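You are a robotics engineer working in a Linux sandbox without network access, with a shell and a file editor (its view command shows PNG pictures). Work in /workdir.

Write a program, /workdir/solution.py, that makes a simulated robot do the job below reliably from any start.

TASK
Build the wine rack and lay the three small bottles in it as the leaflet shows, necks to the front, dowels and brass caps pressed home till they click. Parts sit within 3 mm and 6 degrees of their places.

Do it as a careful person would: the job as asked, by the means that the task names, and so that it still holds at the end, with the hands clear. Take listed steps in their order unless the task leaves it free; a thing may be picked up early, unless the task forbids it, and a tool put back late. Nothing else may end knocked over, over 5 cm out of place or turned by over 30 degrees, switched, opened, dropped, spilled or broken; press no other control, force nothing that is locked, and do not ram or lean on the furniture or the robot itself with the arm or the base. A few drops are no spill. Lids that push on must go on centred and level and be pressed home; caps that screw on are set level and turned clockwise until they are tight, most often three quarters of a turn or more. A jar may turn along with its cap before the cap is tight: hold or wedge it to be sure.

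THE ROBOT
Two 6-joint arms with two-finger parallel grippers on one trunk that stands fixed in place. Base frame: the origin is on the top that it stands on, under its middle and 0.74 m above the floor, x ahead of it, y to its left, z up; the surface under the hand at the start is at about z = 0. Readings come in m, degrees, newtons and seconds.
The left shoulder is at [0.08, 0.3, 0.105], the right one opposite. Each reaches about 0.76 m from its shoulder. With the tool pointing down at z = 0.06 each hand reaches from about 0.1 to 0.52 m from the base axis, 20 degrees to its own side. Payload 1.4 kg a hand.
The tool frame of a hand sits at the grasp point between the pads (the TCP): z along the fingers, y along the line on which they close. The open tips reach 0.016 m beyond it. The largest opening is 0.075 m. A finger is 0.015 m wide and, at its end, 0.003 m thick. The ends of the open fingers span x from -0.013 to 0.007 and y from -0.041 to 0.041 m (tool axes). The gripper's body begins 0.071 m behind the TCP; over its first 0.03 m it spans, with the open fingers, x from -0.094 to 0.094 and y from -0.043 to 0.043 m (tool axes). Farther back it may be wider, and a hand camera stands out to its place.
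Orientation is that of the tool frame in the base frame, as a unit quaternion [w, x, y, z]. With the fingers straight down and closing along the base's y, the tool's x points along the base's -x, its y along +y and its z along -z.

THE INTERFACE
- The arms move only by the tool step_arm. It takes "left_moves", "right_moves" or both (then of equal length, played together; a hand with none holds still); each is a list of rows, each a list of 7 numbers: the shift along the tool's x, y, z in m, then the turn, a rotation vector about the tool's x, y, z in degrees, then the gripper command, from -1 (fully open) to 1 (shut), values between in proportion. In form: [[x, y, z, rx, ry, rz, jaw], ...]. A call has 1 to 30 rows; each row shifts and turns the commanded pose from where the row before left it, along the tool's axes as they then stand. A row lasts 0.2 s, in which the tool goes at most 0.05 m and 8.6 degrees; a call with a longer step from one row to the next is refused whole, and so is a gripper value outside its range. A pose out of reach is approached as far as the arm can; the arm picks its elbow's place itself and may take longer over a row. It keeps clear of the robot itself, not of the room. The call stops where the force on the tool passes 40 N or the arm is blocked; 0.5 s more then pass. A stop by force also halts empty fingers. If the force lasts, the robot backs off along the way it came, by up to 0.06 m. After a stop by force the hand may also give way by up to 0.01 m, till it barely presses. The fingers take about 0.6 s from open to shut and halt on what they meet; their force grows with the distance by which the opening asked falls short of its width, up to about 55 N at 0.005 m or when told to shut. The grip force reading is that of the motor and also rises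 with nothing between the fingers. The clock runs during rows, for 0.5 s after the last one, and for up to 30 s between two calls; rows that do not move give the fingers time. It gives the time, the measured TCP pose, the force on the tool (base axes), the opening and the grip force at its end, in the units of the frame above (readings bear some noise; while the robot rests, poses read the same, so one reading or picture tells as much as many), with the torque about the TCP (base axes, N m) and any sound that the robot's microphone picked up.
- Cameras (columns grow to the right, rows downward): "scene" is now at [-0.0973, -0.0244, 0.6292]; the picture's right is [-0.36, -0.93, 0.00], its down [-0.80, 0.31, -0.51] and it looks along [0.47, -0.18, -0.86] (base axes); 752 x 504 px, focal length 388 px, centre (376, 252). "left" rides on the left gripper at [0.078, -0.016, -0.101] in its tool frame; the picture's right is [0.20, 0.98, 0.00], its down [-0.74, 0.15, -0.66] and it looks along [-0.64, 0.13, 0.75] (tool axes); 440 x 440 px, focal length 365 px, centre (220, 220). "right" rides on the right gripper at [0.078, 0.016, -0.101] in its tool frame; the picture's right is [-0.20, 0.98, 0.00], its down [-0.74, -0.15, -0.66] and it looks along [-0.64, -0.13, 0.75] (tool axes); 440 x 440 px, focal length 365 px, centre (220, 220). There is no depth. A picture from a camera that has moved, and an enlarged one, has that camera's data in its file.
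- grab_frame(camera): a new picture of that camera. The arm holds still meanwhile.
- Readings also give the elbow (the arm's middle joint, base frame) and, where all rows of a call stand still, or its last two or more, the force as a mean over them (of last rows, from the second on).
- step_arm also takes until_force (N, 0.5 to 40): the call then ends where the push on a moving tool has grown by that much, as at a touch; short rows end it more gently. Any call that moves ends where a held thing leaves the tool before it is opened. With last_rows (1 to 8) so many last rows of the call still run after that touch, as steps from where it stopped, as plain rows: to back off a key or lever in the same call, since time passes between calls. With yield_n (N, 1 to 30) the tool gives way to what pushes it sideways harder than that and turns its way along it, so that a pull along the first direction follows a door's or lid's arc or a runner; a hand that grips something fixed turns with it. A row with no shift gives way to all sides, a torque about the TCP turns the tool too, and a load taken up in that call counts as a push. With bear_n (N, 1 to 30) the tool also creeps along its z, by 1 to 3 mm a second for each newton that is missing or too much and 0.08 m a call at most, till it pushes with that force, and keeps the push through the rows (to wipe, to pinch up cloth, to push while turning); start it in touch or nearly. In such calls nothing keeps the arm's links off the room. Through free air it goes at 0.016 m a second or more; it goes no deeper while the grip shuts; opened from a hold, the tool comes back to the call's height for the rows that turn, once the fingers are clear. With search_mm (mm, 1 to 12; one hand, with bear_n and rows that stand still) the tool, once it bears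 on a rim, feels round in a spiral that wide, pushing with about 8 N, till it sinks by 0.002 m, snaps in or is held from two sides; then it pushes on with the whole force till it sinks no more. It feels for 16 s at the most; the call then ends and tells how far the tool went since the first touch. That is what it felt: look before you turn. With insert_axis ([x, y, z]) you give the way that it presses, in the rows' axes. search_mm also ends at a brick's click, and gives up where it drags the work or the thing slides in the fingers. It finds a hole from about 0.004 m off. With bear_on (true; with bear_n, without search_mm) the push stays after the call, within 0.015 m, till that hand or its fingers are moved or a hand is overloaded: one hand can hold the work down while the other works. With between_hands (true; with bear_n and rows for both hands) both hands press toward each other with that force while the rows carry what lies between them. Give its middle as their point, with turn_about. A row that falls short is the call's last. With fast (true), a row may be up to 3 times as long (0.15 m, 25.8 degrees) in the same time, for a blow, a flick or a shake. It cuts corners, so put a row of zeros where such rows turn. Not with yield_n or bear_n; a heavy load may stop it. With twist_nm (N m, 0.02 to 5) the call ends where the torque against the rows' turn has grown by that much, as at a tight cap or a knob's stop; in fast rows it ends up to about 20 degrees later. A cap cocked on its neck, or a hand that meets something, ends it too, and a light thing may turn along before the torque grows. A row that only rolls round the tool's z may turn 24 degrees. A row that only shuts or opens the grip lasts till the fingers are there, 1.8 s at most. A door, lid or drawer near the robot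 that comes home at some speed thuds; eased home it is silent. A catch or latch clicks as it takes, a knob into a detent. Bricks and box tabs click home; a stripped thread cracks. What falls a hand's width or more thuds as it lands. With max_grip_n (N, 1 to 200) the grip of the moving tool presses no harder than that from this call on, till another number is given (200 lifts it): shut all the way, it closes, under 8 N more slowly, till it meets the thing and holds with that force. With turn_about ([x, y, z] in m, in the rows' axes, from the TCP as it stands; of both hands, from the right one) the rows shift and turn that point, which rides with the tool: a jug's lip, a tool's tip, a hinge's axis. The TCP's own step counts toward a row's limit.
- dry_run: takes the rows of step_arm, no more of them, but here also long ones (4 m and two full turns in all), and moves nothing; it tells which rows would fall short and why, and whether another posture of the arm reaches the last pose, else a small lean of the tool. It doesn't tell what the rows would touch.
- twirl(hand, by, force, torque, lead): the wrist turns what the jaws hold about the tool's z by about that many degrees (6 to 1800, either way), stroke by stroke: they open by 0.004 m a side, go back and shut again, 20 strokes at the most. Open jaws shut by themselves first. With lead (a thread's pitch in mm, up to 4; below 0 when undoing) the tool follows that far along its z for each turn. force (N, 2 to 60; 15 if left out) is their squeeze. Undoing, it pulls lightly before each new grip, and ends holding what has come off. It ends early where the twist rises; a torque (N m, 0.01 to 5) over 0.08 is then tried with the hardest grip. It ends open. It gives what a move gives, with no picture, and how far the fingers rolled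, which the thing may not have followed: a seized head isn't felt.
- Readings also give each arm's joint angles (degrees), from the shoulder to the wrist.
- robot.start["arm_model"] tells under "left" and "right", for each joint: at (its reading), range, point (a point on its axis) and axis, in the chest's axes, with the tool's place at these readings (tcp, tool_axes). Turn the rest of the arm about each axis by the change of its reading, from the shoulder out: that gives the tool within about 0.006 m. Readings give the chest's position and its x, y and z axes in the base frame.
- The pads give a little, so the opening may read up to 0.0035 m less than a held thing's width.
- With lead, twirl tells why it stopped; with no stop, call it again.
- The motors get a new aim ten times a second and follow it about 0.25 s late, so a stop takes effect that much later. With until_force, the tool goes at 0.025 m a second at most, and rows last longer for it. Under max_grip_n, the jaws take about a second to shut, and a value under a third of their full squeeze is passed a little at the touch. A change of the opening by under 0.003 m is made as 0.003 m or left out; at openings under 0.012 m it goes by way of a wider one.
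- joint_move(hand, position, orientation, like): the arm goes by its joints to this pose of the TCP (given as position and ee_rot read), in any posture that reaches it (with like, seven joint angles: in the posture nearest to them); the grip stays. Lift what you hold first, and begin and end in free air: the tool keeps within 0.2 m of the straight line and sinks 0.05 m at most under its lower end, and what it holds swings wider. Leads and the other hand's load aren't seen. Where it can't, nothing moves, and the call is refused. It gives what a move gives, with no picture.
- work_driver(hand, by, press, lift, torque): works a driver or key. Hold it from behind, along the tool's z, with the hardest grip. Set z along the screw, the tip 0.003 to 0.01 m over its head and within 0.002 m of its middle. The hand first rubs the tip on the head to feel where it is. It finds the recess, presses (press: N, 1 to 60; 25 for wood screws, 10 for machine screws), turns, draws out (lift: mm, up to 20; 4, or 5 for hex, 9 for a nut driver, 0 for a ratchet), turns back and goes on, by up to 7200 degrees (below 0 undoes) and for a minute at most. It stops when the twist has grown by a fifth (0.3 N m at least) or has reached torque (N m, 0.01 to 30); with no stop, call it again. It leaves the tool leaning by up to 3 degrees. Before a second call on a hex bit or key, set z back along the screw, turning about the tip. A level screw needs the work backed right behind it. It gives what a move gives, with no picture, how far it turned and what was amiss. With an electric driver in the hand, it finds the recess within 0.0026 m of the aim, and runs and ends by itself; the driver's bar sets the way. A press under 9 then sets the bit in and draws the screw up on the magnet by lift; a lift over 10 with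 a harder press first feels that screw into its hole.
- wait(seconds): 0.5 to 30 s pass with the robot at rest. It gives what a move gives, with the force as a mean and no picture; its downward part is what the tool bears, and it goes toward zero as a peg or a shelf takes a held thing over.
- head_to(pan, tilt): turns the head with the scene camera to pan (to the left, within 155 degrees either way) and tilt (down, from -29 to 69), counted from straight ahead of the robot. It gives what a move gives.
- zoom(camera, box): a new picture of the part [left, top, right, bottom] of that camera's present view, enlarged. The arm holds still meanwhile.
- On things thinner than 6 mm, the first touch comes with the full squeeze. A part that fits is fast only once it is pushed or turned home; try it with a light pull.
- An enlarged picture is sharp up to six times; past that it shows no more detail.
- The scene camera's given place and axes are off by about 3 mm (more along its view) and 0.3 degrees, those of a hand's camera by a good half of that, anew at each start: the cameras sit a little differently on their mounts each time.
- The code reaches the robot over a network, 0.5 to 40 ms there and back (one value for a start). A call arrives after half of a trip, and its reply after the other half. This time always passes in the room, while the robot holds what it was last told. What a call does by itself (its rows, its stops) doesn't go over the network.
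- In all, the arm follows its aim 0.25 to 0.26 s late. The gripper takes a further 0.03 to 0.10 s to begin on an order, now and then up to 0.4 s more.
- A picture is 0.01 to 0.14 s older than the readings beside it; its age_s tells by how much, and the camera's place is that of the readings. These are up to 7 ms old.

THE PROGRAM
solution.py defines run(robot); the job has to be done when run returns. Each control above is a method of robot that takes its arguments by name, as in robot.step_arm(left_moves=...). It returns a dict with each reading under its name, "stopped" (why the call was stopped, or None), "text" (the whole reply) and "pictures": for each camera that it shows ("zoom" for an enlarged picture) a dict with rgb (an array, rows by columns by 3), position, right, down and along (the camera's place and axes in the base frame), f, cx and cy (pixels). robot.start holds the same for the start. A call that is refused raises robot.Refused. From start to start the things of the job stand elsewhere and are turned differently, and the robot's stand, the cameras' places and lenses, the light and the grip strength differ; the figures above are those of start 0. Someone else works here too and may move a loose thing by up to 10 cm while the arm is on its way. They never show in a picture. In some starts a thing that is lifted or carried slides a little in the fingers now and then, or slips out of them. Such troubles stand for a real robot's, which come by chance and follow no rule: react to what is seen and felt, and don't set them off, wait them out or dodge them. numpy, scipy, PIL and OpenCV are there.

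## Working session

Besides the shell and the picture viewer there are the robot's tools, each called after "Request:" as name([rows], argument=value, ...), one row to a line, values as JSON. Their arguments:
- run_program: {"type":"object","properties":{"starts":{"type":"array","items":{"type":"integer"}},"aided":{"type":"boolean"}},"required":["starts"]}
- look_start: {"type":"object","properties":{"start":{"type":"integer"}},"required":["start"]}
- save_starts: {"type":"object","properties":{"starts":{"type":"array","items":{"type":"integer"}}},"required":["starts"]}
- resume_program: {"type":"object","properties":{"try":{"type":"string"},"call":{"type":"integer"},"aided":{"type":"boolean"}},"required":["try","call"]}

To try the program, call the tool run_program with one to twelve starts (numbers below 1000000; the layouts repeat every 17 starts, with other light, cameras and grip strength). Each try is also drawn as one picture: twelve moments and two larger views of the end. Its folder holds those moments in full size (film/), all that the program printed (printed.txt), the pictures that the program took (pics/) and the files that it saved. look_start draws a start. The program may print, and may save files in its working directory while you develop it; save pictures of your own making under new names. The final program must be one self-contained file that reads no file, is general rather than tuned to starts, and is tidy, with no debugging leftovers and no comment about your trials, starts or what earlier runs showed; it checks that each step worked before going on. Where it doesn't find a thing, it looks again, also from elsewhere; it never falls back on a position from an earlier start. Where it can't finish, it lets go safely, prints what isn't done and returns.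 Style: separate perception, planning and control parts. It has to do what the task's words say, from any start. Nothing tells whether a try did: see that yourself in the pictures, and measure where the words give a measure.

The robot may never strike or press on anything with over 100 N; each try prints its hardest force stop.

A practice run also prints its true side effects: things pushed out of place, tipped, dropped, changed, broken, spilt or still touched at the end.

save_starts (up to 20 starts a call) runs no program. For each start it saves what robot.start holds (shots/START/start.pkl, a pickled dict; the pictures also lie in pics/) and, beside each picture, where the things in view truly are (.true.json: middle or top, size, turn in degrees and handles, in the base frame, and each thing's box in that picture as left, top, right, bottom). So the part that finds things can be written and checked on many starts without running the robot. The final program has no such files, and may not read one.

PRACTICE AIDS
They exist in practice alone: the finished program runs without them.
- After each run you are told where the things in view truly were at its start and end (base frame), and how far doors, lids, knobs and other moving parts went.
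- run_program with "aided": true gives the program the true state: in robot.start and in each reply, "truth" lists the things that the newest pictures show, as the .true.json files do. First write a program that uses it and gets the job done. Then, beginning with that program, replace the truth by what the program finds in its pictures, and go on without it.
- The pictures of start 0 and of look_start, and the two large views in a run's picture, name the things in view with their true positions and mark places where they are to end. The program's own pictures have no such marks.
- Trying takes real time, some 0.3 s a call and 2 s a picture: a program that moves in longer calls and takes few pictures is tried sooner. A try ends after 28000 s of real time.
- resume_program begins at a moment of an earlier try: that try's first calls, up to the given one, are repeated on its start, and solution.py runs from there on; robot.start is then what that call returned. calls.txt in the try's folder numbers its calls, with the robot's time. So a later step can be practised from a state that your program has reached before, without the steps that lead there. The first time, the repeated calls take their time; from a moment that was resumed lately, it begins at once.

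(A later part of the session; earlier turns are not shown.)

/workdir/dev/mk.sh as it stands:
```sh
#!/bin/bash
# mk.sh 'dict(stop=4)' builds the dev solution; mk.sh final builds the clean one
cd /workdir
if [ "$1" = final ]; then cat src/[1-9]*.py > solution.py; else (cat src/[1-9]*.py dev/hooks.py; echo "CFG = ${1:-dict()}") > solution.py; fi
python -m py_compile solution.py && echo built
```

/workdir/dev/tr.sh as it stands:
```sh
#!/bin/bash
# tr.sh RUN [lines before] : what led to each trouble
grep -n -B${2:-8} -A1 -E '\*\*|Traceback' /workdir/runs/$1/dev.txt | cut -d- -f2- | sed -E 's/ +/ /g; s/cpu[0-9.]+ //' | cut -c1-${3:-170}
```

```bash
cd /workdir; dev/mk.sh 'dict(troubles=6)'; cat src/90_job.py
```

```text
built
# ======================================================================================
# The job
# ======================================================================================

# Tool poses (x, y, z in m, heading and lean in degrees) from which the hands' cameras overlook the bench
OUTLOOKS = {"right": [(0.27, -0.12, 0.15, 50, 15), (0.24, -0.03, 0.16, 75, 30), (0.27, -0.26, 0.15, -30, 12)],
            "left": [(0.24, 0.2, 0.16, -30, 15), (0.32, 0.2, 0.16, -85, 15)]}


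class Job:
    """Decides what to do next from the state of the bench, and mends what goes wrong."""
    MOST_TROUBLES, MOST_DRAGS = 25, 6

    def __init__(self, robot):
        self.bench = Bench()
        self.skills = Skills(robot, self.bench)
        self.arms, self.eyes = self.skills.arms, self.skills.eyes
        self.tried, self.troubles, self.drags, self.calibrated = {part: [] for part in self.bench.parts}, 0, 0, False

    def park(self):
        for arm in sorted(self.arms.values(), key=lambda arm: -np.abs(arm.angles - PARKED[arm.hand]).max()):
            if np.abs(arm.angles - PARKED[arm.hand]).max() > 5 * DEG:
                self.skills.go(arm, PARKED[arm.hand])

    def survey(self):
        """Finds all parts with the scene camera, with the arms out of its way."""
        self.park()
        self.arms["right"].sweep([ASIDE])
        view = self.eyes.mosaic()
        self.bench.review(view, "scene")
        self.arms["right"].sweep([[ASIDE[0], PARKED["right"]]])

    def tour(self):
        """Looks the bench over with the hands' cameras, which also shows how far the arms are off their readings."""
        for hand, outlooks in OUTLOOKS.items():
            arm = self.arms[hand]
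            for *point, heading, lean in outlooks:
                T = shift(*point) @ tool_turn(heading * DEG, lean * DEG)
                self.skills.travel(arm, arm.reach(Planner(self.bench).clear_of_all(hand, T)))
                view = self.eyes.shot(hand)
                for part, support in self.bench.look(view, hand).items():
                    if support < GONE:
                        self.bench.refute(part)
                if self.calibrated and self.bench.lost():
                    self.bench.search(view, hand, 1.3)
        self.calibrated = True

    def facing(self):
        """The plinth's pose for building: between the boards, with its front to the robot."""
        boards, now = [board.pose for board in self.bench.known(*BOARDS)], self.bench.plinth.pose
        if len(boards) < 2:
            return level(*now[:2, 3], 0, -np.pi / 2)
        x, y = np.mean([T[:2, 3] for T in boards], 0)
        return level(x - 0.04, y, 0, np.mean([bearing(T[:, 0]) for T in boards]) - np.pi / 2)

    def carry(self, part, goals, place=None):
        """Makes the next move of a part's route to one of the goal poses; tells whether there is a route."""
        _, start, end, last = Planner(self.bench, part).route(goals, place is not None, self.tried[part])
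        if start is None:
            return False
        self.tried[part].append((start.hand, start.grasp))
        arm = self.skills.pick(part, start)
        if last and place:
            self.skills.fit(arm, place)
        else:
            self.skills.put_down(arm, [end.pose])
        return True

    def clear(self, part, keep_out=()):
        """Moves a loose part out of these circles and away from where the plinth is and is to be."""
        keep_out = [*keep_out, *((T[:3, 3], 0.175) for T in (self.bench.plinth.pose, self.facing()))]
        goals = Planner(self.bench, part).resting_places(part.middle, True, 8, keep_out)
        return bool(goals) and self.carry(part, goals)

    def loose(self, *kinds):
        return [part for part in self.bench.known(*kinds) if part.state == "loose" and part.kind not in ["plinth", *FIXTURES]]

    def adopt(self):
        """Takes on a loose part that is found in a free place."""
        for place in self.bench.free_places():
            for part in self.loose(place.kind):
                aside, up = place.error(inv(self.bench.plinth.pose) @ part.pose)
                if aside < 5 * MM and up < 9 * MM:
                    part.attach(self.bench.plinth, part.pose, spread(1, 1))
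                    self.bench.fill(place, part)
                    return True
        return False

    def flaw(self, place):
        """What is amiss with the part in a place, if anything."""
        aside, up = place.error(inv(self.bench.plinth.pose) @ place.part.pose)
        if place.clicks and not place.part.clicked:
            return "did not click"
        if up > 2.4 * MM:
            return "is not fully down"
        return "is not square" if aside > (2.2 if place.local[2, 3] < 20 * MM or place.kind in BOTTLES else 4) * MM else None

    def fitted(self, *kinds):
        return [place for place in chain(*self.bench.steps) if place.part and place.part.state == "fitted" and (not kinds or place.kind in kinds)]

    def mend(self):
        for place in self.fitted():
            if place.mends < 2 and self.flaw(place):
                place.mends += 1
                if hold := Planner(self.bench, place.part).purchase():
                    self.skills.mend(place, hold)
                    return True
        return False

    def make_room(self):
        """Clears the plinth's surroundings and drags it to where the arms work well and its front faces the robot."""
        plinth, places, target = self.bench.plinth, self.bench.free_places(), self.facing()
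        now, kinds = plinth.pose, [place.kind for place in places]
        far, askew = norm(now[:2, 3] - target[:2, 3]) > 35 * MM, abs(bearing((inv(target) @ now)[:, 0])) > 10 * DEG
        cramped = far and any(place.kind == "dowel" and cramped_spot((now @ place.local)[:3, 3]) for place in places)
        due = (far or askew) and self.drags < self.MOST_DRAGS and not any(place.part for place in self.bench.steps[2])
        course = drag_course(now, target if due else now)
        for part in self.loose():
            skin = apply(part.pose, part.shape.skin)
            near = min(plinth.shape.distance(apply(inv(T), skin)).min() for T in course) < 8 * MM
            if near and (part.kind not in kinds or cramped) and self.clear(part):
                return True
        if cramped:
            course = drag_course(now, shift(*(target - now)[:3, 3]) @ now)[:3]
        for place in self.fitted(*(["dowel"] if cramped else RAILS)) if due else ():
            self.drags += 1
            if hold := Planner(self.bench, place.part).handle(course):
                self.skills.drag(place, hold, target)
                return True
        return False

    def build(self):
        """Takes a part to a free place, or else moves something that keeps it from being taken."""
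        plinth, places = self.bench.plinth, self.bench.free_places()
        if places[0].kind in ("dowel", "post", "cap"):
            places.sort(key=lambda place: -norm((plinth.pose @ place.local)[:2, 3] - (0.06, -0.3)))
        for place in places:
            home = plinth.pose @ place.local
            for part in sorted(self.loose(place.kind), key=lambda part: (not part.upright, norm(part.middle - home[:3, 3]))):
                if self.carry(part, [home], place):
                    return True
        for part in self.loose(*(place.kind for place in places)):
            for other in sorted(self.loose(), key=lambda other: other.shape.distance(apply(inv(other.pose), part.middle[None]))[0])[1:4]:
                if Planner(self.bench, part, [other]).holds(part.pose) and self.clear(other, [(part.middle, 0.12)]):
                    return True
        return False

    def advance(self):
        """Does the next piece of work; tells whether there was any."""
        bench = self.bench
        if bench.stale:
            self.survey()
        needed = ["plinth"] + [place.kind for place in bench.free_places()]
        if bench.lost("plinth") or bench.lost(*needed) and not self.loose(*needed):
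            self.tour()
            if bench.lost("plinth") or not self.loose(*needed):
                raise Missed(f"the {bench.lost(*needed)[0].kind} is nowhere to be seen")
        if self.adopt() or self.mend() or bench.free_places() and (self.make_room() or self.build()):
            return True
        if bench.free_places():
            raise Missed(f"there is no way to fit the {bench.free_places()[0].kind}")
        return False

    def free_hands(self):
        """Lifts the hands off what they were at, and sets down what they hold."""
        for arm in self.arms.values():
            if np.abs(arm.angles - PARKED[arm.hand]).max() > 5 * DEG:
                arm.relax()
                with suppress(Missed):
                    self.skills.feel(arm)
                with suppress(Blocked):
                    self.skills.rise(arm)
            if arm.load:
                self.skills.put_down(arm, Planner(self.bench, arm.load).resting_places(arm.load.middle, True, 8))

    def work(self):
        """Goes on till a last survey shows nothing more to do, or the troubles are too many."""
        troubled = checked = False
        while self.troubles < self.MOST_TROUBLES:
            try:
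                if troubled or not self.calibrated:
                    self.free_hands() if troubled else None
                    self.survey()
                    troubled = False
                if not self.calibrated:
                    self.tour()
                if self.advance():
                    checked = False
                elif checked:
                    break
                else:
                    self.survey()
                    checked = True
            except (Missed, Blocked) as trouble:
                print(f"Trouble: {trouble}.")
                self.troubles, troubled = self.troubles + 1, True

    def report(self):
        for place in chain(*self.bench.steps):
            if flaw := self.flaw(place) if place.part else "is not in its place":
                print(f"Not done: a {place.kind} {flaw}.")


def run(robot):
    job = Job(robot)
    job.work()
    job.report()
```

```bash
cd /workdir; cat src/80_skills.py
```

```text
# ======================================================================================
# Control: picking, carrying, fitting and dragging, each checked by look or feel
# ======================================================================================

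class Missed(Exception):
    """A step did not go as it should have."""


class Skills:
    """What the hands can do with the parts."""

    def __init__(self, robot, bench):
        self.bench = bench
        self.arms = {hand: Arm(robot, hand, bench.linkages[hand]) for hand in SIDE}
        self.eyes = Eyes(robot, bench, self.arms)

    def travel(self, arm, angles, gap=None):
        """Takes an arm through free air to these angles, with the other one parked."""
        for other in self.arms.values():
            if other is not arm and np.abs(other.angles - PARKED[other.hand]).max() > 5 * DEG:
                self.go(other, PARKED[other.hand])
        self.go(arm, angles, gap)

    def go(self, arm, angles, gap=None):
        load = np.zeros((0, 3)) if arm.load is None else apply(arm.load.offset, arm.load.shape.skin)
        legs = Planner(self.bench).way(arm.hand, arm.angles, angles, max(arm.gap, gap or 0), load)
        if legs is None:
            raise Missed("no free way")
        arm.anchor()
        arm.sweep(legs, jaw=None if gap is None else jaw_for(gap))
        self.feel(arm)

    def feel(self, arm):
        """Checks that the fingers still hold their load."""
        if arm.load and abs(arm.gap - arm.width) > 3 * MM:
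            part, arm.load, arm.weight = arm.load, None, 0.0
            self.bench.lose(part)
            raise Missed(f"the {part.kind} slipped out")

    def see(self, arm, parts):
        self.expect(self.eyes.look(arm.hand), parts)

    def expect(self, support, parts):
        """Checks that a look showed these parts where they were thought to be."""
        for part in parts:
            if support.get(part, 1) < SEEN:
                self.bench.refute(part)
                raise Missed(f"the {part.kind} is not where it was")

    def grip(self, part, hold):
        """Closes a hand on a part."""
        part.reframe(hold.pose)
        arm, grasp = self.arms[hold.hand], hold.grasp.tool
        self.travel(arm, arm.reach(above(hold.tool, Planner.HOVER)), hold.opening)
        self.see(arm, [part])
        if hold.slack < 6 * MM:
            tips = np.array([(0, 0, 15 * MM)])
            clear = max(apply(part.pose, part.shape.skin)[:, 2].max() + 6 * MM - apply(part.pose @ grasp, tips)[0, 2], 10 * MM)
            arm.glide(above(part.pose @ grasp, min(clear, Planner.HOVER)))
            self.see(arm, [part])
            arm.aim(part.pose @ grasp, tips, 1 * MM, False, 3)
        goal = part.pose @ grasp
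        arm.arrive(goal, 1.5 * MM)
        if norm(arm.tool[:3, 3] - goal[:3, 3]) > 4 * MM:
            raise Missed(f"the fingers did not get down to the {part.kind}")
        arm.close(200)
        if not -4.5 * MM < arm.gap - hold.grasp.width < 2.5 * MM:
            arm.open(hold.opening)
            self.bench.refute(part)
            raise Missed(f"the fingers missed the {part.kind}")
        off = untwist(inv(arm.tool) @ goal) * (1, 0, 1, 0, 1, 0)
        part.attach(arm.linkage, arm.tool @ twist(off) @ inv(grasp), spread([0.6, 0.3, 0.5], [0.7, 1.5, 1]), arm.tool)
        arm.load, arm.width = part, arm.gap
        return arm

    def pick(self, part, hold):
        arm = self.grip(part, hold)
        self.bench.vacate(part)
        part.state, arm.weight = "held", BOTTLE_WEIGHT * (part.kind in BOTTLES)
        arm.glide(above(arm.tool, Planner.HOVER), 0.08)
        self.check_load(arm)
        return arm

    def check_load(self, arm, points=None):
        """Finds how the load lies in the fingers, where it may have slid."""
        self.feel(arm)
        support = self.bench.follow(self.eyes.shot(arm.hand, points), arm.hand, arm.load)
        if support.get(arm.load, 0) < SEEN:
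            raise Missed(f"the {arm.load.kind} has shifted in the fingers")
        return support

    def bring(self, arm, goals, height):
        """Carries the load to that height above the best of the goal poses; gives the hold there and what a look showed."""
        part = arm.load
        for _ in range(3):
            before, planner = part.offset, Planner(self.bench, part)
            grasp = Grasp(inv(before), arm.width / MM + 1.5, 0)
            hold = planner.hold(arm.hand, grasp, [T for goal in goals for T in variants(part.kind, goal)])
            if hold is None:
                raise Missed(f"the {part.kind} cannot be set down as it is held")
            self.travel(arm, arm.reach(above(hold.tool, max(height, Planner.HOVER))))
            support = self.check_load(arm)
            if norm(apply(before, part.shape.skin) - apply(part.offset, part.shape.skin)).max() < 6 * MM:
                break
        return hold, support

    def release(self, arm, opening, parent):
        """Opens the fingers and lifts them off."""
        arm.weight = 0.0
        arm.relax()
        part, T = arm.load, arm.load.pose
        arm.open(opening)
        part.attach(parent, T, spread(1, 1.5))
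        part.state, arm.load = "loose" if part.state == "held" else part.state, None
        self.rise(arm)

    def rise(self, arm):
        for height in (Planner.HOVER, 0.6 * Planner.HOVER, 0.3 * Planner.HOVER):
            if joint_room(arm.linkage.solve(above(arm.tool, height))) > 0:
                return arm.glide(above(arm.tool, height), 0.08)

    def lower(self, arm, T, give):
        """Lowers the load till it rests at T."""
        for _ in range(3):
            arm.glide(above(T, -give) @ inv(arm.load.offset), 0.02, free=False)
            if arm.load.pose[2, 3] < T[2, 3] + 0.7 * MM:
                break

    def put_down(self, arm, goals):
        """Sets the load down at one of these poses."""
        part, (hold, _) = arm.load, self.bring(arm, goals, 0)
        arm.glide(above(hold.pose, 5 * MM) @ inv(part.offset))
        self.lower(arm, hold.pose, 0.8 * MM)
        self.release(arm, hold.opening, None)
        self.bench.set_down(part, hold.pose, shifts=2)
        self.see(arm, [part])

    def entry(self, place, spin):
        """The pose in which a part just meets the plinth's hole or its pegs' tops."""
        home = self.bench.plinth.pose @ place.local @ spin
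        if not place.pegs:
            return above(home, 12 * MM)
        tops = np.array([apply(peg.part.pose, peg.part.shape.length * EZ) for peg in place.pegs])
        swing = wrap(bearing(tops[1] - tops[0]) - bearing(home[:3, 0]), np.pi) if len(tops) > 1 else 0
        return pose(rot(EZ, swing) @ home[:3, :3], tops.mean(0))

    def fit(self, arm, place):
        """Puts the load in its place in the rack."""
        part, plinth = arm.load, self.bench.plinth
        home = plinth.pose @ place.local
        rise = 14 * MM if part.kind in BOTTLES else self.entry(place, np.eye(4))[2, 3] - home[2, 3]
        hold, support = self.bring(arm, [home], rise + 15 * MM)
        self.expect(support, [plinth])
        spin = inv(home) @ hold.pose
        if part.kind in BOTTLES:
            self.lay(arm, place, spin)
        else:
            self.thread(arm, place, spin)
        self.bench.fill(place, part)
        with self.letting_go(arm, hold):
            self.seat(arm, place, spin)

    def mend(self, place, hold):
        """Sets a part right that sits poorly in its place."""
        arm = self.grip(place.part, hold)
        with self.letting_go(arm, hold):
            self.true_up(arm, place)
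            self.seat(arm, place, self.spin(place))

    @contextmanager
    def letting_go(self, arm, hold):
        """Leaves the load in the rack, come what may, and looks how it sits."""
        part = arm.load
        try:
            yield
        finally:
            if arm.load:
                self.release(arm, hold.opening, self.bench.plinth)
        self.see(arm, [part, self.bench.plinth])

    def spin(self, place):
        """The turn that takes a place's frame to the one in which its part is held."""
        home = self.bench.plinth.pose @ place.local
        if place.kind in RAILS:
            return turn(EZ, np.pi * (home[:3, 0] @ place.part.pose[:3, 0] < 0))
        return turn(EZ, bearing((inv(home) @ place.part.pose)[:3, 0]))

    def true_up(self, arm, place):
        """Moves a part that is in its place within its play, till it is square."""
        for _ in range(2):
            self.check_load(arm)
            home = self.bench.plinth.pose @ place.local @ self.spin(place)
            home[2, 3] = place.part.pose[2, 3] + 2 * MM * (place.kind in BOTTLES)
            arm.arrive(home @ inv(place.part.offset), 0.6 * MM, False)

    def lay(self, arm, place, spin):
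        """Lines a bottle up just above its notches."""
        part, plinth = arm.load, self.bench.plinth
        ends = apply(part.offset, [(0, 0, 35 * MM), (0, 0, 155 * MM)])
        arm.glide(above(plinth.pose @ place.local @ spin, 12 * MM) @ inv(part.offset), 0.04)
        self.check_load(arm)
        self.eyes.look("scene", apply(part.pose, part.shape.skin))
        arm.glide(above(plinth.pose @ place.local @ spin, 5 * MM) @ inv(part.offset), 0.04)
        arm.aim(plinth.pose @ place.local @ spin @ inv(part.offset), ends, 1 * MM, False, 3)

    def thread(self, arm, place, spin):
        """Gets the load's holes over their pegs, or a dowel into its hole."""
        def tool(height):
            return shift(*aside) @ above(self.entry(place, spin), height) @ inv(part.offset)

        def depth():
            return self.entry(place, spin)[2, 3] - apply(part.pose, place.mouths)[:, 2].max()

        part = arm.load
        for attempt in range(8):
            aside = 1.0 * MM * (attempt > 1) * rot(EZ, 2.4 * attempt) @ EX
            arm.glide(tool(6 * MM), 0.05)
            if depth() > -3 * MM:
                arm.glide(tool(7 * MM), 0.05)
            if attempt % 2 == 0:
                spots = apply(self.entry(place, spin), np.r_[place.mouths - 10 * MM * EZ, place.mouths + 25 * MM * EZ])
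                self.expect(self.check_load(arm, spots), [peg.part for peg in place.pegs])
                self.eyes.look("scene", spots)
            drop, _ = arm.aim(tool(-0.5 * MM), apply(part.offset, place.mouths), 0.6 * MM)
            arm.land(drop, 5.5 * MM)
            if 1 * MM < depth() < 3.5 * MM:
                arm.push(above(arm.tool, -3 * MM), part.offset[:3, 3], 3)
            if depth() > 3.5 * MM:
                return
            if len(place.mouths) == 1:
                support, top = (place.pegs[0].part, place.pegs[0].part.shape.length) if place.pegs else (self.bench.plinth, 16 * MM)
                self.bench.touch(part, place.mouths[0], support, top - 0.5 * MM)
            arm.glide(above(arm.tool, 5 * MM))
        raise Missed(f"the {part.kind} does not go in")

    def seat(self, arm, place, spin):
        """Slides the load down, and presses it home if it is to click."""
        part, home = arm.load, self.bench.plinth.pose @ place.local @ spin
        if part.kind in BOTTLES:
            return self.lower(arm, home, 1.5 * MM)
        if place.kind in ("post", "cap") or place.pegs and not place.mends:
            entry = self.entry(place, spin)
            home = above(entry, home[2, 3] - entry[2, 3])
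        tool, foot, arm.clicked = home @ inv(part.offset), part.offset[:3, 3], part.clicked
        if not place.clicks:
            arm.glide(above(tool, -0.5 * MM), 0.04, free=False)
        for force in (5, 11, 17, 24, 31) if place.clicks else (2, 5, 9):
            if arm.clicked if place.clicks else part.pose[2, 3] - home[2, 3] < 1.2 * MM:
                break
            arm.push(tool, foot, force)
        part.clicked = arm.clicked

    def drag(self, place, hold, target):
        """Drags the plinth to a level pose by a rail that is on it, or only to its middle by a dowel, about which it swivels."""
        plinth, arm = self.bench.plinth, self.grip(place.part, hold)
        with self.letting_go(arm, hold):
            for _ in range(12):
                start, pivot = plinth.pose, place.part.pose[:3, 3] if place.clicks else plinth.pose[:3, 3]
                way, swing = (target - start)[:3, 3] * (1, 1, 0), wrap(bearing(target[:3, 0]) - bearing(start[:3, 0]))
                if norm(way) < 8 * MM and abs(swing) < 3 * DEG or norm(way) < 20 * MM and place.clicks:
                    break
                swing = np.clip(swing, -24 * DEG, 24 * DEG) * (norm(way) < 25 * MM)
                way *= min(1, 0.05 / norm(way))
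                effort = DRAG / np.hypot(norm(way), DRAG_RADIUS * swing)
                held, goal = inv(arm.tool) @ start, shift(*way) @ start @ turn(EZ, swing * (not place.clicks))
                wrench = np.r_[effort * way, 0, 0, effort * DRAG_RADIUS ** 2 * swing * (not place.clicks)]
                arm.haul(goal @ inv(held), apply(inv(arm.tool), pivot), wrench, 0.05)
                arm.relax()
                self.feel(arm)
                lever, now = pivot - start[:3, 3], arm.tool @ held
                now = about(now[:3, 3] + lever, np.cross(lever, way)[2] / (DRAG_RADIUS ** 2 + lever @ lever)) @ now
                plinth.attach(None, level(*now[:2, 3], 0, bearing(now[:3, 0])), spread([4, 4, 0.1], [0.03, 0.03, 3]))
                for part in self.bench.known():
                    if part.parent is plinth:
                        part.doubt(spread(0.3, 1))
                self.expect(self.eyes.look("scene", apply(plinth.pose, plinth.shape.skin), slide=[plinth]), [plinth])
            self.true_up(arm, place)
```

Request:
run_program(starts=[108,116,111,105,112,107], aided=true)

```text
start 108: the program ran to its end; ended at 992 s after 780 calls; force stops 0; side effects: none; picture: runs/019_start108/film.png
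truly, at the start (base frame, m): limestone plinth middle [0.199, -0.111, 0.008], turned 10.0 degrees; rack post middle [0.263, 0.218, 0.051], turned -90.0 degrees; rack post middle [0.257, 0.163, 0.051], turned -67.0 degrees; rack post middle [0.263, 0.094, 0.051], turned -90.0 degrees; rack post middle [0.263, 0.032, 0.051], turned -90.0 degrees; two bottle back rail middle [0.313, 0.125, 0.019], turned -90.0 degrees; two bottle neck rail middle [0.361, 0.125, 0.025], turned -90.0 degrees; one bottle back rail middle [0.409, 0.125, 0.019], turned -90.0 degrees; one bottle neck rail middle [0.457, 0.125, 0.025], turned -90.0 degrees; small merlot bottle middle [0.375, -0.425, 0.043], turned -90.0 degrees; small rose bottle middle [0.375, -0.505, 0.043], turned -90.0 degrees; small chardonnay bottle middle [0.375, -0.345, 0.043], turned -90.0 degrees; beech dowel middle [0.212, 0.218, 0.035], turned -90.0 degrees; brass post cap middle [0.223, -0.332, 0.02], turned -90.0 degrees; beech dowel middle [0.212, 0.156, 0.035], turned -90.0 degrees; beech dowel middle [0.212, 0.094, 0.035], turned -90.0 degrees
truly, at the end (base frame, m): limestone plinth middle [0.295, -0.149, 0.008], turned 89.0 degrees; rack post middle [0.234, -0.244, 0.078], turned -150.0 degrees; rack post middle [0.355, -0.246, 0.078], turned -141.0 degrees; rack post middle [0.236, -0.055, 0.078], turned -90.0 degrees; rack post middle [0.355, -0.055, 0.078], turned -106.0 degrees; two bottle back rail middle [0.355, -0.15, 0.026], turned -91.0 degrees; two bottle neck rail middle [0.235, -0.149, 0.032], turned -90.0 degrees; one bottle back rail middle [0.355, -0.151, 0.096], turned -90.0 degrees; one bottle neck rail middle [0.235, -0.149, 0.102], turned -90.0 degrees; small merlot bottle middle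 [0.295, -0.15, 0.12], turned -91.0 degrees; small rose bottle middle [0.295, -0.113, 0.05], turned -90.0 degrees; small chardonnay bottle middle [0.294, -0.187, 0.05], turned -90.0 degrees; brass post cap middle [0.355, -0.055, 0.117], turned 16.0 degrees; brass post cap middle [0.236, -0.055, 0.117], turned 16.0 degrees; brass post cap middle [0.355, -0.246, 0.117], turned 42.0 degrees; brass post cap middle [0.234, -0.244, 0.117], turned 45.0 degrees
Trouble: out of reach.
Trouble: the dowel is not where it was.
Trouble: the fingers did not get down to the post.
Trouble: the arm fell short.
Not done: a dowel is not fully down.
done 19 troubles 4 t 991.9 cpu 80

start 116: the program ran to its end; ended at 836 s after 633 calls; force stops 0; side effects: none; picture: runs/019_start116/film.png
truly, at the start (base frame, m): limestone plinth middle [0.212, -0.144, 0.008], turned 7.0 degrees; rack post middle [0.263, 0.218, 0.051], turned -90.0 degrees; rack post middle [0.261, 0.18, 0.051], turned -98.0 degrees; rack post middle [0.263, 0.094, 0.051], turned -90.0 degrees; rack post middle [0.193, -0.051, 0.019], turned -173.0 degrees; two bottle back rail middle [0.313, 0.125, 0.019], turned -90.0 degrees; two bottle neck rail middle [0.361, 0.125, 0.025], turned -90.0 degrees; one bottle back rail middle [0.409, 0.125, 0.019], turned -90.0 degrees; one bottle neck rail middle [0.457, 0.125, 0.025], turned -90.0 degrees; small merlot bottle middle [0.375, -0.425, 0.043], turned -90.0 degrees; small chardonnay bottle middle [0.375, -0.345, 0.043], turned -90.0 degrees; beech dowel middle [0.212, 0.218, 0.035], turned -90.0 degrees; brass post cap middle [0.223, -0.332, 0.02], turned -90.0 degrees; beech dowel middle [0.18, 0.14, 0.006], turned 176.0 degrees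; beech dowel middle [0.212, 0.094, 0.035], turned -90.0 degrees; beech dowel middle [0.212, 0.032, 0.035], turned -90.0 degrees
truly, at the end (base frame, m): limestone plinth middle [0.296, -0.15, 0.008], turned 90.0 degrees; rack post middle [0.236, -0.245, 0.078], turned -165.0 degrees; rack post middle [0.358, -0.245, 0.078], turned 157.0 degrees; rack post middle [0.238, -0.055, 0.078], turned -106.0 degrees; rack post middle [0.356, -0.056, 0.078], turned 37.0 degrees; two bottle back rail middle [0.357, -0.151, 0.026], turned -90.0 degrees; two bottle neck rail middle [0.237, -0.151, 0.032], turned -90.0 degrees; one bottle back rail middle [0.357, -0.15, 0.096], turned -89.0 degrees; one bottle neck rail middle [0.237, -0.15, 0.102], turned -90.0 degrees; small merlot bottle middle [0.296, -0.15, 0.12], turned -90.0 degrees; small rose bottle middle [0.297, -0.114, 0.05], turned -90.0 degrees; small chardonnay bottle middle [0.297, -0.188, 0.05], turned -90.0 degrees; brass post cap middle [0.356, -0.056, 0.117], turned 0.0 degrees; brass post cap middle [0.238, -0.055, 0.117], turned 15.0 degrees; brass post cap middle [0.358, -0.245, 0.117], turned -30.0 degrees; brass post cap middle [0.236, -0.245, 0.117], turned -44.0 degrees
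Not done: a dowel is not square.
done 19 troubles 0 t 835.7 cpu 78

start 111: the program ran to its end; ended at 840 s after 669 calls; force stops 0; side effects: none; picture: runs/019_start111/film.png
truly, at the start (base frame, m): limestone plinth middle [0.261, -0.209, 0.008], turned 13.0 degrees; rack post middle [0.258, 0.169, 0.051], turned -88.0 degrees; rack post middle [0.26, 0.107, 0.051], turned -88.0 degrees; rack post middle [0.253, 0.052, 0.051], turned 87.0 degrees; rack post middle [0.248, -0.004, 0.051], turned 106.0 degrees; two bottle back rail middle [0.311, 0.078, 0.019], turned -88.0 degrees; two bottle neck rail middle [0.359, 0.079, 0.025], turned -88.0 degrees; one bottle back rail middle [0.407, 0.08, 0.019], turned -88.0 degrees; one bottle neck rail middle [0.467, 0.142, 0.025], turned -98.0 degrees; small merlot bottle middle [0.369, -0.476, 0.043], turned -90.0 degrees; small rose bottle middle [0.369, -0.556, 0.043], turned -90.0 degrees; small chardonnay bottle middle [0.37, -0.396, 0.043], turned -90.0 degrees; beech dowel middle [0.207, 0.168, 0.035], turned -88.0 degrees; beech dowel middle [0.209, 0.106, 0.035], turned -88.0 degrees; beech dowel middle [0.211, 0.044, 0.035], turned -88.0 degrees; brass post cap middle [0.218, -0.507, 0.02], turned -90.0 degrees
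truly, at the end (base frame, m): limestone plinth middle [0.292, -0.198, 0.008], turned 90.0 degrees; rack post middle [0.233, -0.293, 0.078], turned -164.0 degrees; rack post middle [0.231, -0.103, 0.078], turned -104.0 degrees; rack post middle [0.353, -0.292, 0.078], turned 27.0 degrees; rack post middle [0.351, -0.102, 0.078], turned 74.0 degrees; two bottle back rail middle [0.352, -0.197, 0.026], turned -90.0 degrees; two bottle neck rail middle [0.232, -0.198, 0.032], turned -90.0 degrees; one bottle back rail middle [0.351, -0.197, 0.096], turned -89.0 degrees; one bottle neck rail middle [0.233, -0.198, 0.102], turned -89.0 degrees; small merlot bottle middle [0.291, -0.198, 0.12], turned -89.0 degrees; small rose bottle middle [0.293, -0.161, 0.05], turned -90.0 degrees; small chardonnay bottle middle [0.293, -0.235, 0.05], turned -90.0 degrees; brass post cap middle [0.351, -0.102, 0.117], turned 14.0 degrees; brass post cap middle [0.353, -0.292, 0.117], turned -45.0 degrees; brass post cap middle [0.231, -0.103, 0.117], turned 46.0 degrees; brass post cap middle [0.233, -0.293, 0.117], turned -46.0 degrees
Trouble: the cap has shifted in the fingers.
Trouble: the cap has shifted in the fingers.
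Trouble: the cap has shifted in the fingers.
done 19 troubles 3 t 840.0 cpu 68

start 105: the program ran to its end; ended at 853 s after 660 calls; force stops 0; side effects: none; picture: runs/019_start105/film.png
truly, at the start (base frame, m): limestone plinth middle [0.311, -0.185, 0.008], turned -177.0 degrees; rack post middle [0.263, 0.218, 0.051], turned -90.0 degrees; rack post middle [0.262, 0.175, 0.051], turned -124.0 degrees; rack post middle [0.263, 0.094, 0.051], turned -90.0 degrees; rack post middle [0.399, -0.053, 0.042], turned -104.0 degrees; two bottle back rail middle [0.318, 0.218, 0.019], turned 93.0 degrees; two bottle neck rail middle [0.361, 0.125, 0.025], turned -90.0 degrees; one bottle back rail middle [0.409, 0.125, 0.019], turned -90.0 degrees; one bottle neck rail middle [0.463, 0.139, 0.025], turned -96.0 degrees; small merlot bottle middle [0.368, -0.432, 0.043], turned -93.0 degrees; small chardonnay bottle middle [0.373, -0.352, 0.043], turned -93.0 degrees; beech dowel middle [0.212, 0.218, 0.035], turned -90.0 degrees; brass post cap middle [0.222, -0.33, 0.02], turned -93.0 degrees; beech dowel middle [0.212, 0.156, 0.035], turned -90.0 degrees; beech dowel middle [0.212, 0.094, 0.035], turned -90.0 degrees; beech dowel middle [0.212, 0.032, 0.035], turned -90.0 degrees
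truly, at the end (base frame, m): limestone plinth middle [0.29, -0.153, 0.008], turned -93.0 degrees; rack post middle [0.226, -0.245, 0.078], turned 179.0 degrees; rack post middle [0.347, -0.251, 0.078], turned 175.0 degrees; rack post middle [0.354, -0.06, 0.078], turned -106.0 degrees; rack post middle [0.235, -0.054, 0.078], turned -44.0 degrees; two bottle back rail middle [0.351, -0.155, 0.026], turned 88.0 degrees; two bottle neck rail middle [0.231, -0.15, 0.032], turned -93.0 degrees; one bottle back rail middle [0.35, -0.156, 0.096], turned -92.0 degrees; one bottle neck rail middle [0.231, -0.15, 0.102], turned -93.0 degrees; small merlot bottle middle [0.29, -0.153, 0.12], turned -93.0 degrees; small rose bottle middle [0.291, -0.115, 0.05], turned -93.0 degrees; small chardonnay bottle middle [0.29, -0.189, 0.05], turned -93.0 degrees; brass post cap middle [0.354, -0.06, 0.117], turned -94.0 degrees; brass post cap middle [0.235, -0.054, 0.117], turned 14.0 degrees; brass post cap middle [0.347, -0.251, 0.117], turned -33.0 degrees; brass post cap middle [0.226, -0.245, 0.117], turned -20.0 degrees
Trouble: the dowel does not go in.
done 19 troubles 1 t 853.1 cpu 72

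start 112: the program ran to its end; ended at 277 s after 197 calls; force stops 0; side effects: none; picture: runs/019_start112/film.png
truly, at the start (base frame, m): limestone plinth middle [0.253, -0.139, 0.008], turned 97.0 degrees; rack post middle [0.263, 0.218, 0.051], turned -90.0 degrees; rack post middle [0.165, 0.103, 0.042], turned 75.0 degrees; rack post middle [0.263, 0.094, 0.051], turned -90.0 degrees; rack post middle [0.406, -0.05, 0.042], turned 145.0 degrees; two bottle back rail middle [0.313, 0.125, 0.019], turned -90.0 degrees; two bottle neck rail middle [0.361, 0.125, 0.025], turned -90.0 degrees; one bottle back rail middle [0.409, 0.125, 0.019], turned -90.0 degrees; one bottle neck rail middle [0.457, 0.125, 0.025], turned -90.0 degrees; small merlot bottle middle [0.362, -0.422, 0.043], turned -88.0 degrees; small chardonnay bottle middle [0.36, -0.342, 0.043], turned -88.0 degrees; beech dowel middle [0.212, 0.218, 0.035], turned -90.0 degrees; brass post cap middle [0.207, -0.333, 0.02], turned -88.0 degrees; beech dowel middle [0.212, 0.156, 0.035], turned -90.0 degrees; beech dowel middle [0.212, 0.094, 0.035], turned -90.0 degrees; beech dowel middle [0.192, 0.021, 0.015], turned -178.0 degrees
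truly, at the end (base frame, m): limestone plinth middle [0.288, -0.146, 0.008], turned 84.0 degrees; rack post middle [0.263, 0.218, 0.051], turned -90.0 degrees; rack post middle [0.165, 0.103, 0.042], turned 75.0 degrees; rack post middle [0.263, 0.094, 0.051], turned -90.0 degrees; rack post middle [0.406, -0.05, 0.042], turned 145.0 degrees; two bottle back rail middle [0.313, 0.125, 0.019], turned -90.0 degrees; two bottle neck rail middle [0.361, 0.125, 0.025], turned -90.0 degrees; one bottle back rail middle [0.409, 0.125, 0.019], turned -90.0 degrees; one bottle neck rail middle [0.457, 0.125, 0.025], turned -90.0 degrees; small merlot bottle middle [0.362, -0.422, 0.043], turned -88.0 degrees; small rose bottle middle [0.364, -0.502, 0.043], turned -88.0 degrees; small chardonnay bottle middle [0.36, -0.342, 0.043], turned -88.0 degrees; beech dowel middle [0.338, -0.247, 0.028], turned -135.0 degrees; brass post cap middle [0.207, -0.333, 0.02], turned -88.0 degrees; beech dowel middle [0.238, -0.045, 0.028], turned -119.0 degrees; brass post cap middle [0.196, -0.391, 0.02], turned 40.0 degrees
Trouble: there is no way to fit the dowel.
Trouble: there is no way to fit the dowel.
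Trouble: there is no way to fit the dowel.
Trouble: there is no way to fit the dowel.
Trouble: there is no way to fit the dowel.
Trouble: there is no way to fit the dowel.
done 3 troubles 6 t 277.0 cpu 56

start 107: the program ran to its end; ended at 245 s after 171 calls; force stops 0; side effects: none; picture: runs/019_start107/film.png
truly, at the start (base frame, m): limestone plinth middle [0.246, -0.099, 0.008], turned -89.0 degrees; rack post middle [0.125, 0.199, 0.042], turned 65.0 degrees; rack post middle [0.187, 0.275, 0.051], turned 9.0 degrees; rack post middle [0.213, 0.144, 0.051], turned -90.0 degrees; rack post middle [0.39, -0.002, 0.042], turned -124.0 degrees; two bottle back rail middle [0.263, 0.175, 0.019], turned -90.0 degrees; two bottle neck rail middle [0.311, 0.175, 0.025], turned -90.0 degrees; one bottle back rail middle [0.359, 0.175, 0.019], turned -90.0 degrees; one bottle neck rail middle [0.446, 0.259, 0.022], turned 77.0 degrees; small merlot bottle middle [0.32, -0.375, 0.043], turned -91.0 degrees; small rose bottle middle [0.319, -0.455, 0.043], turned -91.0 degrees; small chardonnay bottle middle [0.321, -0.295, 0.043], turned -91.0 degrees; beech dowel middle [0.13, 0.234, 0.006], turned 179.0 degrees; brass post cap middle [0.169, -0.28, 0.02], turned -91.0 degrees; beech dowel middle [0.162, 0.206, 0.035], turned -90.0 degrees; beech dowel middle [0.162, 0.144, 0.035], turned -90.0 degrees
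truly, at the end (base frame, m): limestone plinth middle [0.246, -0.099, 0.008], turned -89.0 degrees; rack post middle [0.125, 0.199, 0.042], turned 65.0 degrees; rack post middle [0.187, 0.275, 0.051], turned 9.0 degrees; rack post middle [0.213, 0.144, 0.051], turned -90.0 degrees; rack post middle [0.39, -0.002, 0.042], turned -124.0 degrees; two bottle back rail middle [0.263, 0.175, 0.019], turned -90.0 degrees; two bottle neck rail middle [0.311, 0.175, 0.025], turned -90.0 degrees; one bottle back rail middle [0.359, 0.175, 0.019], turned -90.0 degrees; one bottle neck rail middle [0.446, 0.259, 0.022], turned 77.0 degrees; small merlot bottle middle [0.32, -0.375, 0.043], turned -91.0 degrees; small rose bottle middle [0.319, -0.455, 0.043], turned -91.0 degrees; small chardonnay bottle middle [0.321, -0.295, 0.043], turned -91.0 degrees; beech dowel middle [0.13, 0.234, 0.006], turned 179.0 degrees; brass post cap middle [0.169, -0.28, 0.02], turned -91.0 degrees; beech dowel middle [0.307, -0.193, 0.028], turned 179.0 degrees; brass post cap middle [0.168, -0.342, 0.02], turned -91.0 degrees
Trouble: there is no way to fit the dowel.
Trouble: there is no way to fit the dowel.
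Trouble: there is no way to fit the dowel.
Trouble: there is no way to fit the dowel.
Trouble: there is no way to fit the dowel.
Trouble: there is no way to fit the dowel.
done 3 troubles 6 t 244.8 cpu 57
```

```bash
cd /workdir; dev/tr.sh 019_start108 10; cat dev/hooks.py
```

```text
453 573s close: F [ -5.1 -13.3 0.9] gap 22.6 tool [261.2 167.9 54.1]
455 575s look right f364 n7 post1 0.87 d[0.6 1.3 1.6]
455 575s check_load: inhand [-0.4 0.2 46.9] lean 26.0 roll -0.2 err [ 3.9 5.5 -0.2]
455 575s fit right place(post 95 60)
458 581s look right f364 n9 post1 0.92 d[ 0.4 0.7 -0.4]|dowel3 0.13
458 581s check_load: inhand [-0.4 0.2 46.9] lean 26.0 roll -0.1 err [ 5. 4.3 -1.1]
458 581s thread right place(post 95 60) 
460 582s look right f831 n7 bottle_board 0.47|post1 0.89 d[1.1 0.3 1. ]|dowel3 0.10
460 582s check_load: inhand [-0.5 0.3 46.9] lean 26.1 roll -0.2 err [ 6.5 4. -1.4]
460 582s refute dowel3[ 361 -240 27]
310:460 582s ** Missed the dowel is not where it was
460 582s free_hands
-
526 656s look right f364 n9 
526 656s check_load: inhand [-0.7 -0.3 43.5] lean 14.8 roll -0.1 err [2.1 5.5 2.3]
528 658s true_up: F [-0.2 -1.7 -4.3] gap 22.6 post1 at [95. 60.1 39.2] ax [0.1 0.1] err [3.4 5.8 2.3]
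530 661s push: 2 F [-5.2 0. 3.2] gap 22.6 post1 at [95.1 58.8 37.5] ax [0. 0.2] err [2.3 5.7 0.6]
531 662s push: 5 F [-5.8 -2. 5.6] gap 22.6 post1 at [95.1 58.3 37.1] ax [0.1 0.3] err [1.9 5.7 0.1]
531 662s seat: F [-5.8 -2. 5.6] gap 22.6 post1 at [95.1 58.3 37.1] ax [0.1 0.3] err [1.9 5.7 0.1]
535 666s look right f364 n9 
535 666s == advance 11 cpu 61 plinth [4.8 4.3 0.1] post2 [ 3.5 5.5 -0.9] post1 [3.6 5.5 1.4] post0 [ 4.4 4.4 -0.6] post3 [ 4. 4.7 -0.6] low_back [4.5 5.1 0.1] low_neck [ 
535 666s grip post2[267 223 50] hold(right lean 35 x 0 z 45 slack 9 cost 1.5 head 75)
538 672s look right f364 n5 parts_board 0.04|top_back 0.38|post2 0.49
360:542 677s ** Missed the fingers did not get down to the post
542 677s free_hands
-
619 786s look scene f1929 n8 bottle_board 0.53|top_neck 0.89 d[0.4 0.4 0.1]
624 791s aim: off 0.7 F [ 5.3 -8.7 3.4] gap 23.5 top_neck at [ 0.4 -60. 119.2] ax [0.5 0.1] yaw 0.1 err [3.9 5.1 1.1]
625 793s land: F [ 6. -10.9 3.3] gap 23.5 top_neck at [ 0.3 -59.7 106.9] ax [1.3 0.4] yaw 0.1 err [4.2 5. 0.8]
627 797s push: 2 F [0.3 0.5 3.4] gap 23.5 top_neck at [ 0.8 -60.3 86. ] ax [ 0.1 -0. ] yaw 0.2 err [ 4.6 5.8 -0.1]
627 797s seat: F [0.3 0.5 3.4] gap 23.5 top_neck at [ 0.8 -60.3 86. ] ax [ 0.1 -0. ] yaw 0.2 err [ 4.6 5.8 -0.1]
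632 802s look left f364 n14 merlot 0.56|low_back 0.53|post2 0.49
632 802s fit: top_neck at [ 1. -60.2 86.2] ax [0.1 0.2] yaw -0.1 err [4.7 4.7 0. ] plinth err [ 5. 4.2 -0. ]
632 802s == advance 14 cpu 69 plinth [ 5. 4.2 -0. ] post2 [ 4.7 4.4 -0.5] post1 [ 5.7 5.5 -0.5] post0 [ 4.6 4.5 -0.8] post3 [ 4.2 4.8 -0.9] low_back [ 4.8 4.8 -0. ] low_n
632 802s grip cap3[ 229 -328 19] hold(right lean 14 x 0 z 19 slack 9 cost 0.3 head -29)
637 811s look right f364 n11 
424:638 813s ** Blocked the arm fell short
638 813s free_hands


# ---------------- development hooks ----------------
import pickle, time, os, sys, traceback, functools, glob
np.set_printoptions(precision=1, suppress=True, linewidth=200)
NAMES = {'limestone plinth': 'plinth', 'two bottle back rail': 'low back rail', 'two bottle neck rail': 'low neck rail', 'one bottle back rail': 'top back rail', 'one bottle neck rail': 'top neck rail', 'brass post cap': 'cap', 'rack post': 'post', 'beech dowel': 'dowel', 'small rose bottle': 'rose', 'small merlot bottle': 'merlot', 'small chardonnay bottle': 'chardonnay'}
class Dev:
    n = 0; t = 0; robot = None; depth = 0; pics = 0; truth = []; log = None; job = None; heard = []
def say(*a):
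    if Dev.log is None: Dev.log = open('dev.txt', 'a')
    print('%d %.0fs' % (Dev.n, Dev.t), ' ' * Dev.depth, *a, file=Dev.log); Dev.log.flush()
class Proxy:
    def __getattr__(self, name):
        if name.startswith('__'): raise AttributeError(name)
        if name in ('start', 'Refused'): return getattr(Dev.robot, name)
        def call(**kw):
            r = getattr(Dev.robot, name)(**kw)
            Dev.n += 1; Dev.t = r.get('t', Dev.t); Dev.last = r if 't' in r else Dev.last
            if r.get('truth'): Dev.truth = r['truth']
            for l in r['text'].splitlines():
                if l.startswith('heard'): say('!!', l)
            if r.get('stopped'): say('!! stopped', r['stopped'])
            s = dict(r); s['pictures'] = {c: {k: v for k, v in p.items() if k != 'rgb'} for c, p in r.get('pictures', {}).items()}
            with open('log.pkl', 'ab') as f: pickle.dump((Dev.n, name, kw, s), f)
            return r
        return call
def pname(p): return p.kind.replace(' rail', '').replace(' ', '_') + (str([q for q in Dev.job.bench.parts if q.kind == p.kind].index(p)) if p.kind in ('dowel', 'post', 'cap') else '')
def short(a):
    if isinstance(a, Part): return pname(a) + str(np.round(a.middle * 1e3).astype(int))
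    if isinstance(a, Hold): return 'hold(%s lean %d x %d z %d slack %.0f cost %.1f head %d)' % (a.hand, np.degrees(np.arctan2(a.grasp.tool[0, 2], -a.grasp.tool[2, 2])), a.grasp.tool[0, 3] * 1e3, a.grasp.tool[2, 3] * 1e3, a.slack * 1e3, a.cost, np.degrees(bearing(-a.tool[:, 0])))
    if isinstance(a, Arm): return a.hand
    if isinstance(a, Place): return 'place(%s %d %d)' % (a.kind, a.local[0, 3] * 1e3, a.local[1, 3] * 1e3)
    return ''
def trace(cls, name, after=None, quiet=False):
    f = getattr(cls, name)
    @functools.wraps(f)
    def g(self, *a, **k):
        if not quiet: say(name, *map(short, a))
        Dev.depth += 1
        try: r = f(self, *a, **k)
        except (Missed, Blocked) as e:
            if not getattr(e, 'said', 0): say('** ', type(e).__name__, e); e.said = 1
            raise
        finally: Dev.depth -= 1
        if after: say(' ' + name + ':', after(self, r, *a, **k))
        return r
    setattr(cls, name, g)
def rel(p):
    pl = Dev.job.bench.plinth; T = inv(pl.pose) @ p.pose
    return '%s at %s ax %s' % (pname(p), T[:3, 3] * 1e3, np.degrees(T[:2, 2]) if p.kind not in BOTTLES else np.degrees(T[[0, 2], 2])) + (' yaw %.1f' % np.degrees(wrap(bearing(T[:, 0]), np.pi)) if p.kind in RAILS else '')
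def terr(p):
    c = [q for q in Dev.truth if NAMES.get(q['name']) == p.kind and norm(p.middle - q['centre']) < .02]
    return 'err %s' % ((p.middle - min(c, key=lambda q: norm(p.middle - q['centre']))['centre']) * 1e3) if c else ''
def state(arm):
    return 'F %s gap %.1f ' % (np.array(Dev.last[arm.hand + '_force']), arm.gap * 1e3) + (rel(arm.load) + ' ' + terr(arm.load) if arm.load else 'tool %s' % (arm.tool[:3, 3] * 1e3))
def inhand(arm):
    T = inv(arm.load.offset); return 'inhand %s lean %.1f roll %.1f' % (T[:3, 3] * 1e3, np.degrees(np.arctan2(T[0, 2], -T[2, 2])), np.degrees(T[1, 2]))
_look = Bench.look
def look(self, view, camera, slide=None):
    before = {p: p.middle for p in self.known()}; t = time.process_time()
    if Dev.keep: pickle.dump((self, camera, slide, View(view.rgb, view.f, view.c, view.T)), open('look%03d.pkl' % Dev.n, 'wb'))
    s = _look(self, view, camera, slide); t = time.process_time() - t
    out = []
    for p, v in s.items():
        if p.kind == 'finger':
            if v < .5: out.append('fin %.2f' % v)
        elif p.state == 'held' or v < .6 or norm(p.middle - before[p]) > .001 or len(s) < 6:
            out.append('%s %.2f' % (pname(p), v) + (' d%s' % ((p.middle - before[p]) * 1e3) if norm(p.middle - before[p]) > .0005 else ''))
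    say('look', camera, 'f%d n%d cpu%.1f' % (view.f, len(s), t), '|'.join(out))
    im = view.rgb.copy(); back = inv(self.cameras[camera].pose)
    parts = self.known() + (self.linkages[camera].fingers if camera in SIDE else [])
    cov = [(a, back @ b, c) for a, b, c in self.covers(camera, parts)]; Ms = [(p.shape, back @ p.pose, 0.) for p in parts]
    for i, (sh, M, _) in enumerate(Ms):
        P = apply(M, sh.skin)
        if not (view.inside(view.pixels(P)) & (P[:, 2] > .02)).any(): continue
        X, D, W = visible_edges(view, sh, M, Ms[:i] + Ms[i + 1:] + cov, 4)
        for u in np.round(project_edges(view, M, X, D)[0]).astype(int): im[u[1], u[0]] = (0, 255, 255)
    cv2.imwrite('v%03d.jpg' % Dev.n, im[..., ::-1], [cv2.IMWRITE_JPEG_QUALITY, 93, cv2.IMWRITE_JPEG_SAMPLING_FACTOR, cv2.IMWRITE_JPEG_SAMPLING_FACTOR_444])
    return s
Bench.look = look
def errors(job):
    out = []
    for q in Dev.truth:
        c = job.bench.known(NAMES.get(q['name'], '?'))
        if c:
            p = min(c, key=lambda p: norm(p.middle - q['centre'])); e = (p.middle - q['centre']) * 1e3
            if norm(e) > 4: out.append('%s %s' % (pname(p), e))
    return ' '.join(out)
for n in ('grip', 'put_down', 'thread', 'drag', 'lay', 'mend'): trace(Skills, n)
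trace(Skills, 'true_up', lambda s, r, arm, *a: state(arm), True)
trace(Bench, 'refute')
trace(Job, 'clear')
trace(Skills, 'fit', lambda s, r, arm, place: rel(place.part) + ' ' + terr(place.part) + ' plinth ' + terr(s.bench.plinth) if place.part else 'NOT PLACED')
trace(Skills, 'seat', lambda s, r, arm, *a: state(arm), True)
trace(Skills, 'check_load', lambda s, r, arm, *a: inhand(arm) + ' ' + terr(arm.load), True)
trace(Arm, 'close', lambda s, r, *a: state(s), True)
trace(Arm, 'land', lambda s, r, *a: state(s), True)
trace(Arm, 'push', lambda s, r, *a: '%.0f ' % a[2] + state(s), True)
trace(Arm, 'haul', lambda s, r, T, *a: 'miss %s %.1fdeg ' % ((T[:3, 3] - s.tool[:3, 3]) * 1e3, np.degrees(untwist(T @ inv(s.tool))[5])) + state(s), True)
trace(Arm, 'aim', lambda s, r, *a, **k: 'off %.1f ' % (r[1] * 1e3) + state(s), True)
trace(Job, 'survey', lambda s, r: 'lost %s ' % [p.kind for p in s.bench.lost()] + errors(s))
trace(Job, 'tour', lambda s, r: ' '.join('%s off %s cam %s' % (h, np.degrees(s.bench.belief.mean[s.bench.linkages[h].offsets]), s.bench.belief.mean[s.bench.cameras[h].block][:3] * 1e3) for h in SIDE))
trace(Job, 'free_hands')
_advance = Job.advance
class Stop(Exception): pass
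def advance(self):
    tried, self.tried = self.tried, {}
    for v in self.eyes.lenses.values(): v.cache = {}; v.__dict__.pop('tone', None)
    with open('state%03d.pkl' % Dev.n, 'wb') as f: pickle.dump({'job': self, 'n': Dev.n}, f)
    self.tried = tried
    done = sum(bool(p.part) for s in self.bench.steps for p in s)
    say('== advance', done, 'cpu %.0f' % time.process_time(), errors(self))
    if done >= CFG.get('stop', 99) or self.troubles >= CFG.get('troubles', 99): raise Stop()
    for p in self.fitted():
        if self.flaw(p) and p.mends < 2: say('?? flaw', self.flaw(p), rel(p.part), terr(p.part))
    return _advance(self)
Job.advance = advance
class Unp(pickle.Unpickler):
    def find_class(self, m, n): return globals()[n] if n in globals() and isinstance(globals()[n], type) and not m.startswith(('numpy', 'scipy')) else super().find_class(m, n)
_run = run
def run(robot):
    Dev.robot, Dev.last, Dev.keep = robot, robot.start, CFG.get('keep')
    pickle.dump(dict(robot.start), open('start.pkl', 'wb'))
    if __name__ not in sys.modules or not hasattr(sys.modules[__name__], 'Job'):
        import types; m = types.ModuleType(__name__); m.__dict__.update(globals()); sys.modules[__name__] = m
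    try:
        if robot.start.get('t', 1) > 0 and 'resume' in CFG:
            d = Unp(open(CFG['resume'], 'rb')).load(); job = Dev.job = d['job']; Dev.n = d['n']
            job.tried = {p: [] for p in job.bench.parts}; job.troubles = 0
            for p in job.bench.parts: p.shape = SHAPES[p.kind]
            if 'exec' in CFG: exec(CFG['exec'], globals(), {'job': job})
            job.work(); job.report()
        else:
            init = Job.__init__
            def hooked(self, r): Dev.job = self; init(self, r)
            Job.__init__ = hooked
            _run(Proxy())
    except Stop: pass
    except Exception: say(traceback.format_exc()); print(traceback.format_exc()[-600:])
    job = Dev.job
    print('done', sum(bool(p.part) for s in job.bench.steps for p in s), 'troubles', job.troubles, 't', Dev.t, 'cpu %.0f' % time.process_time())
```

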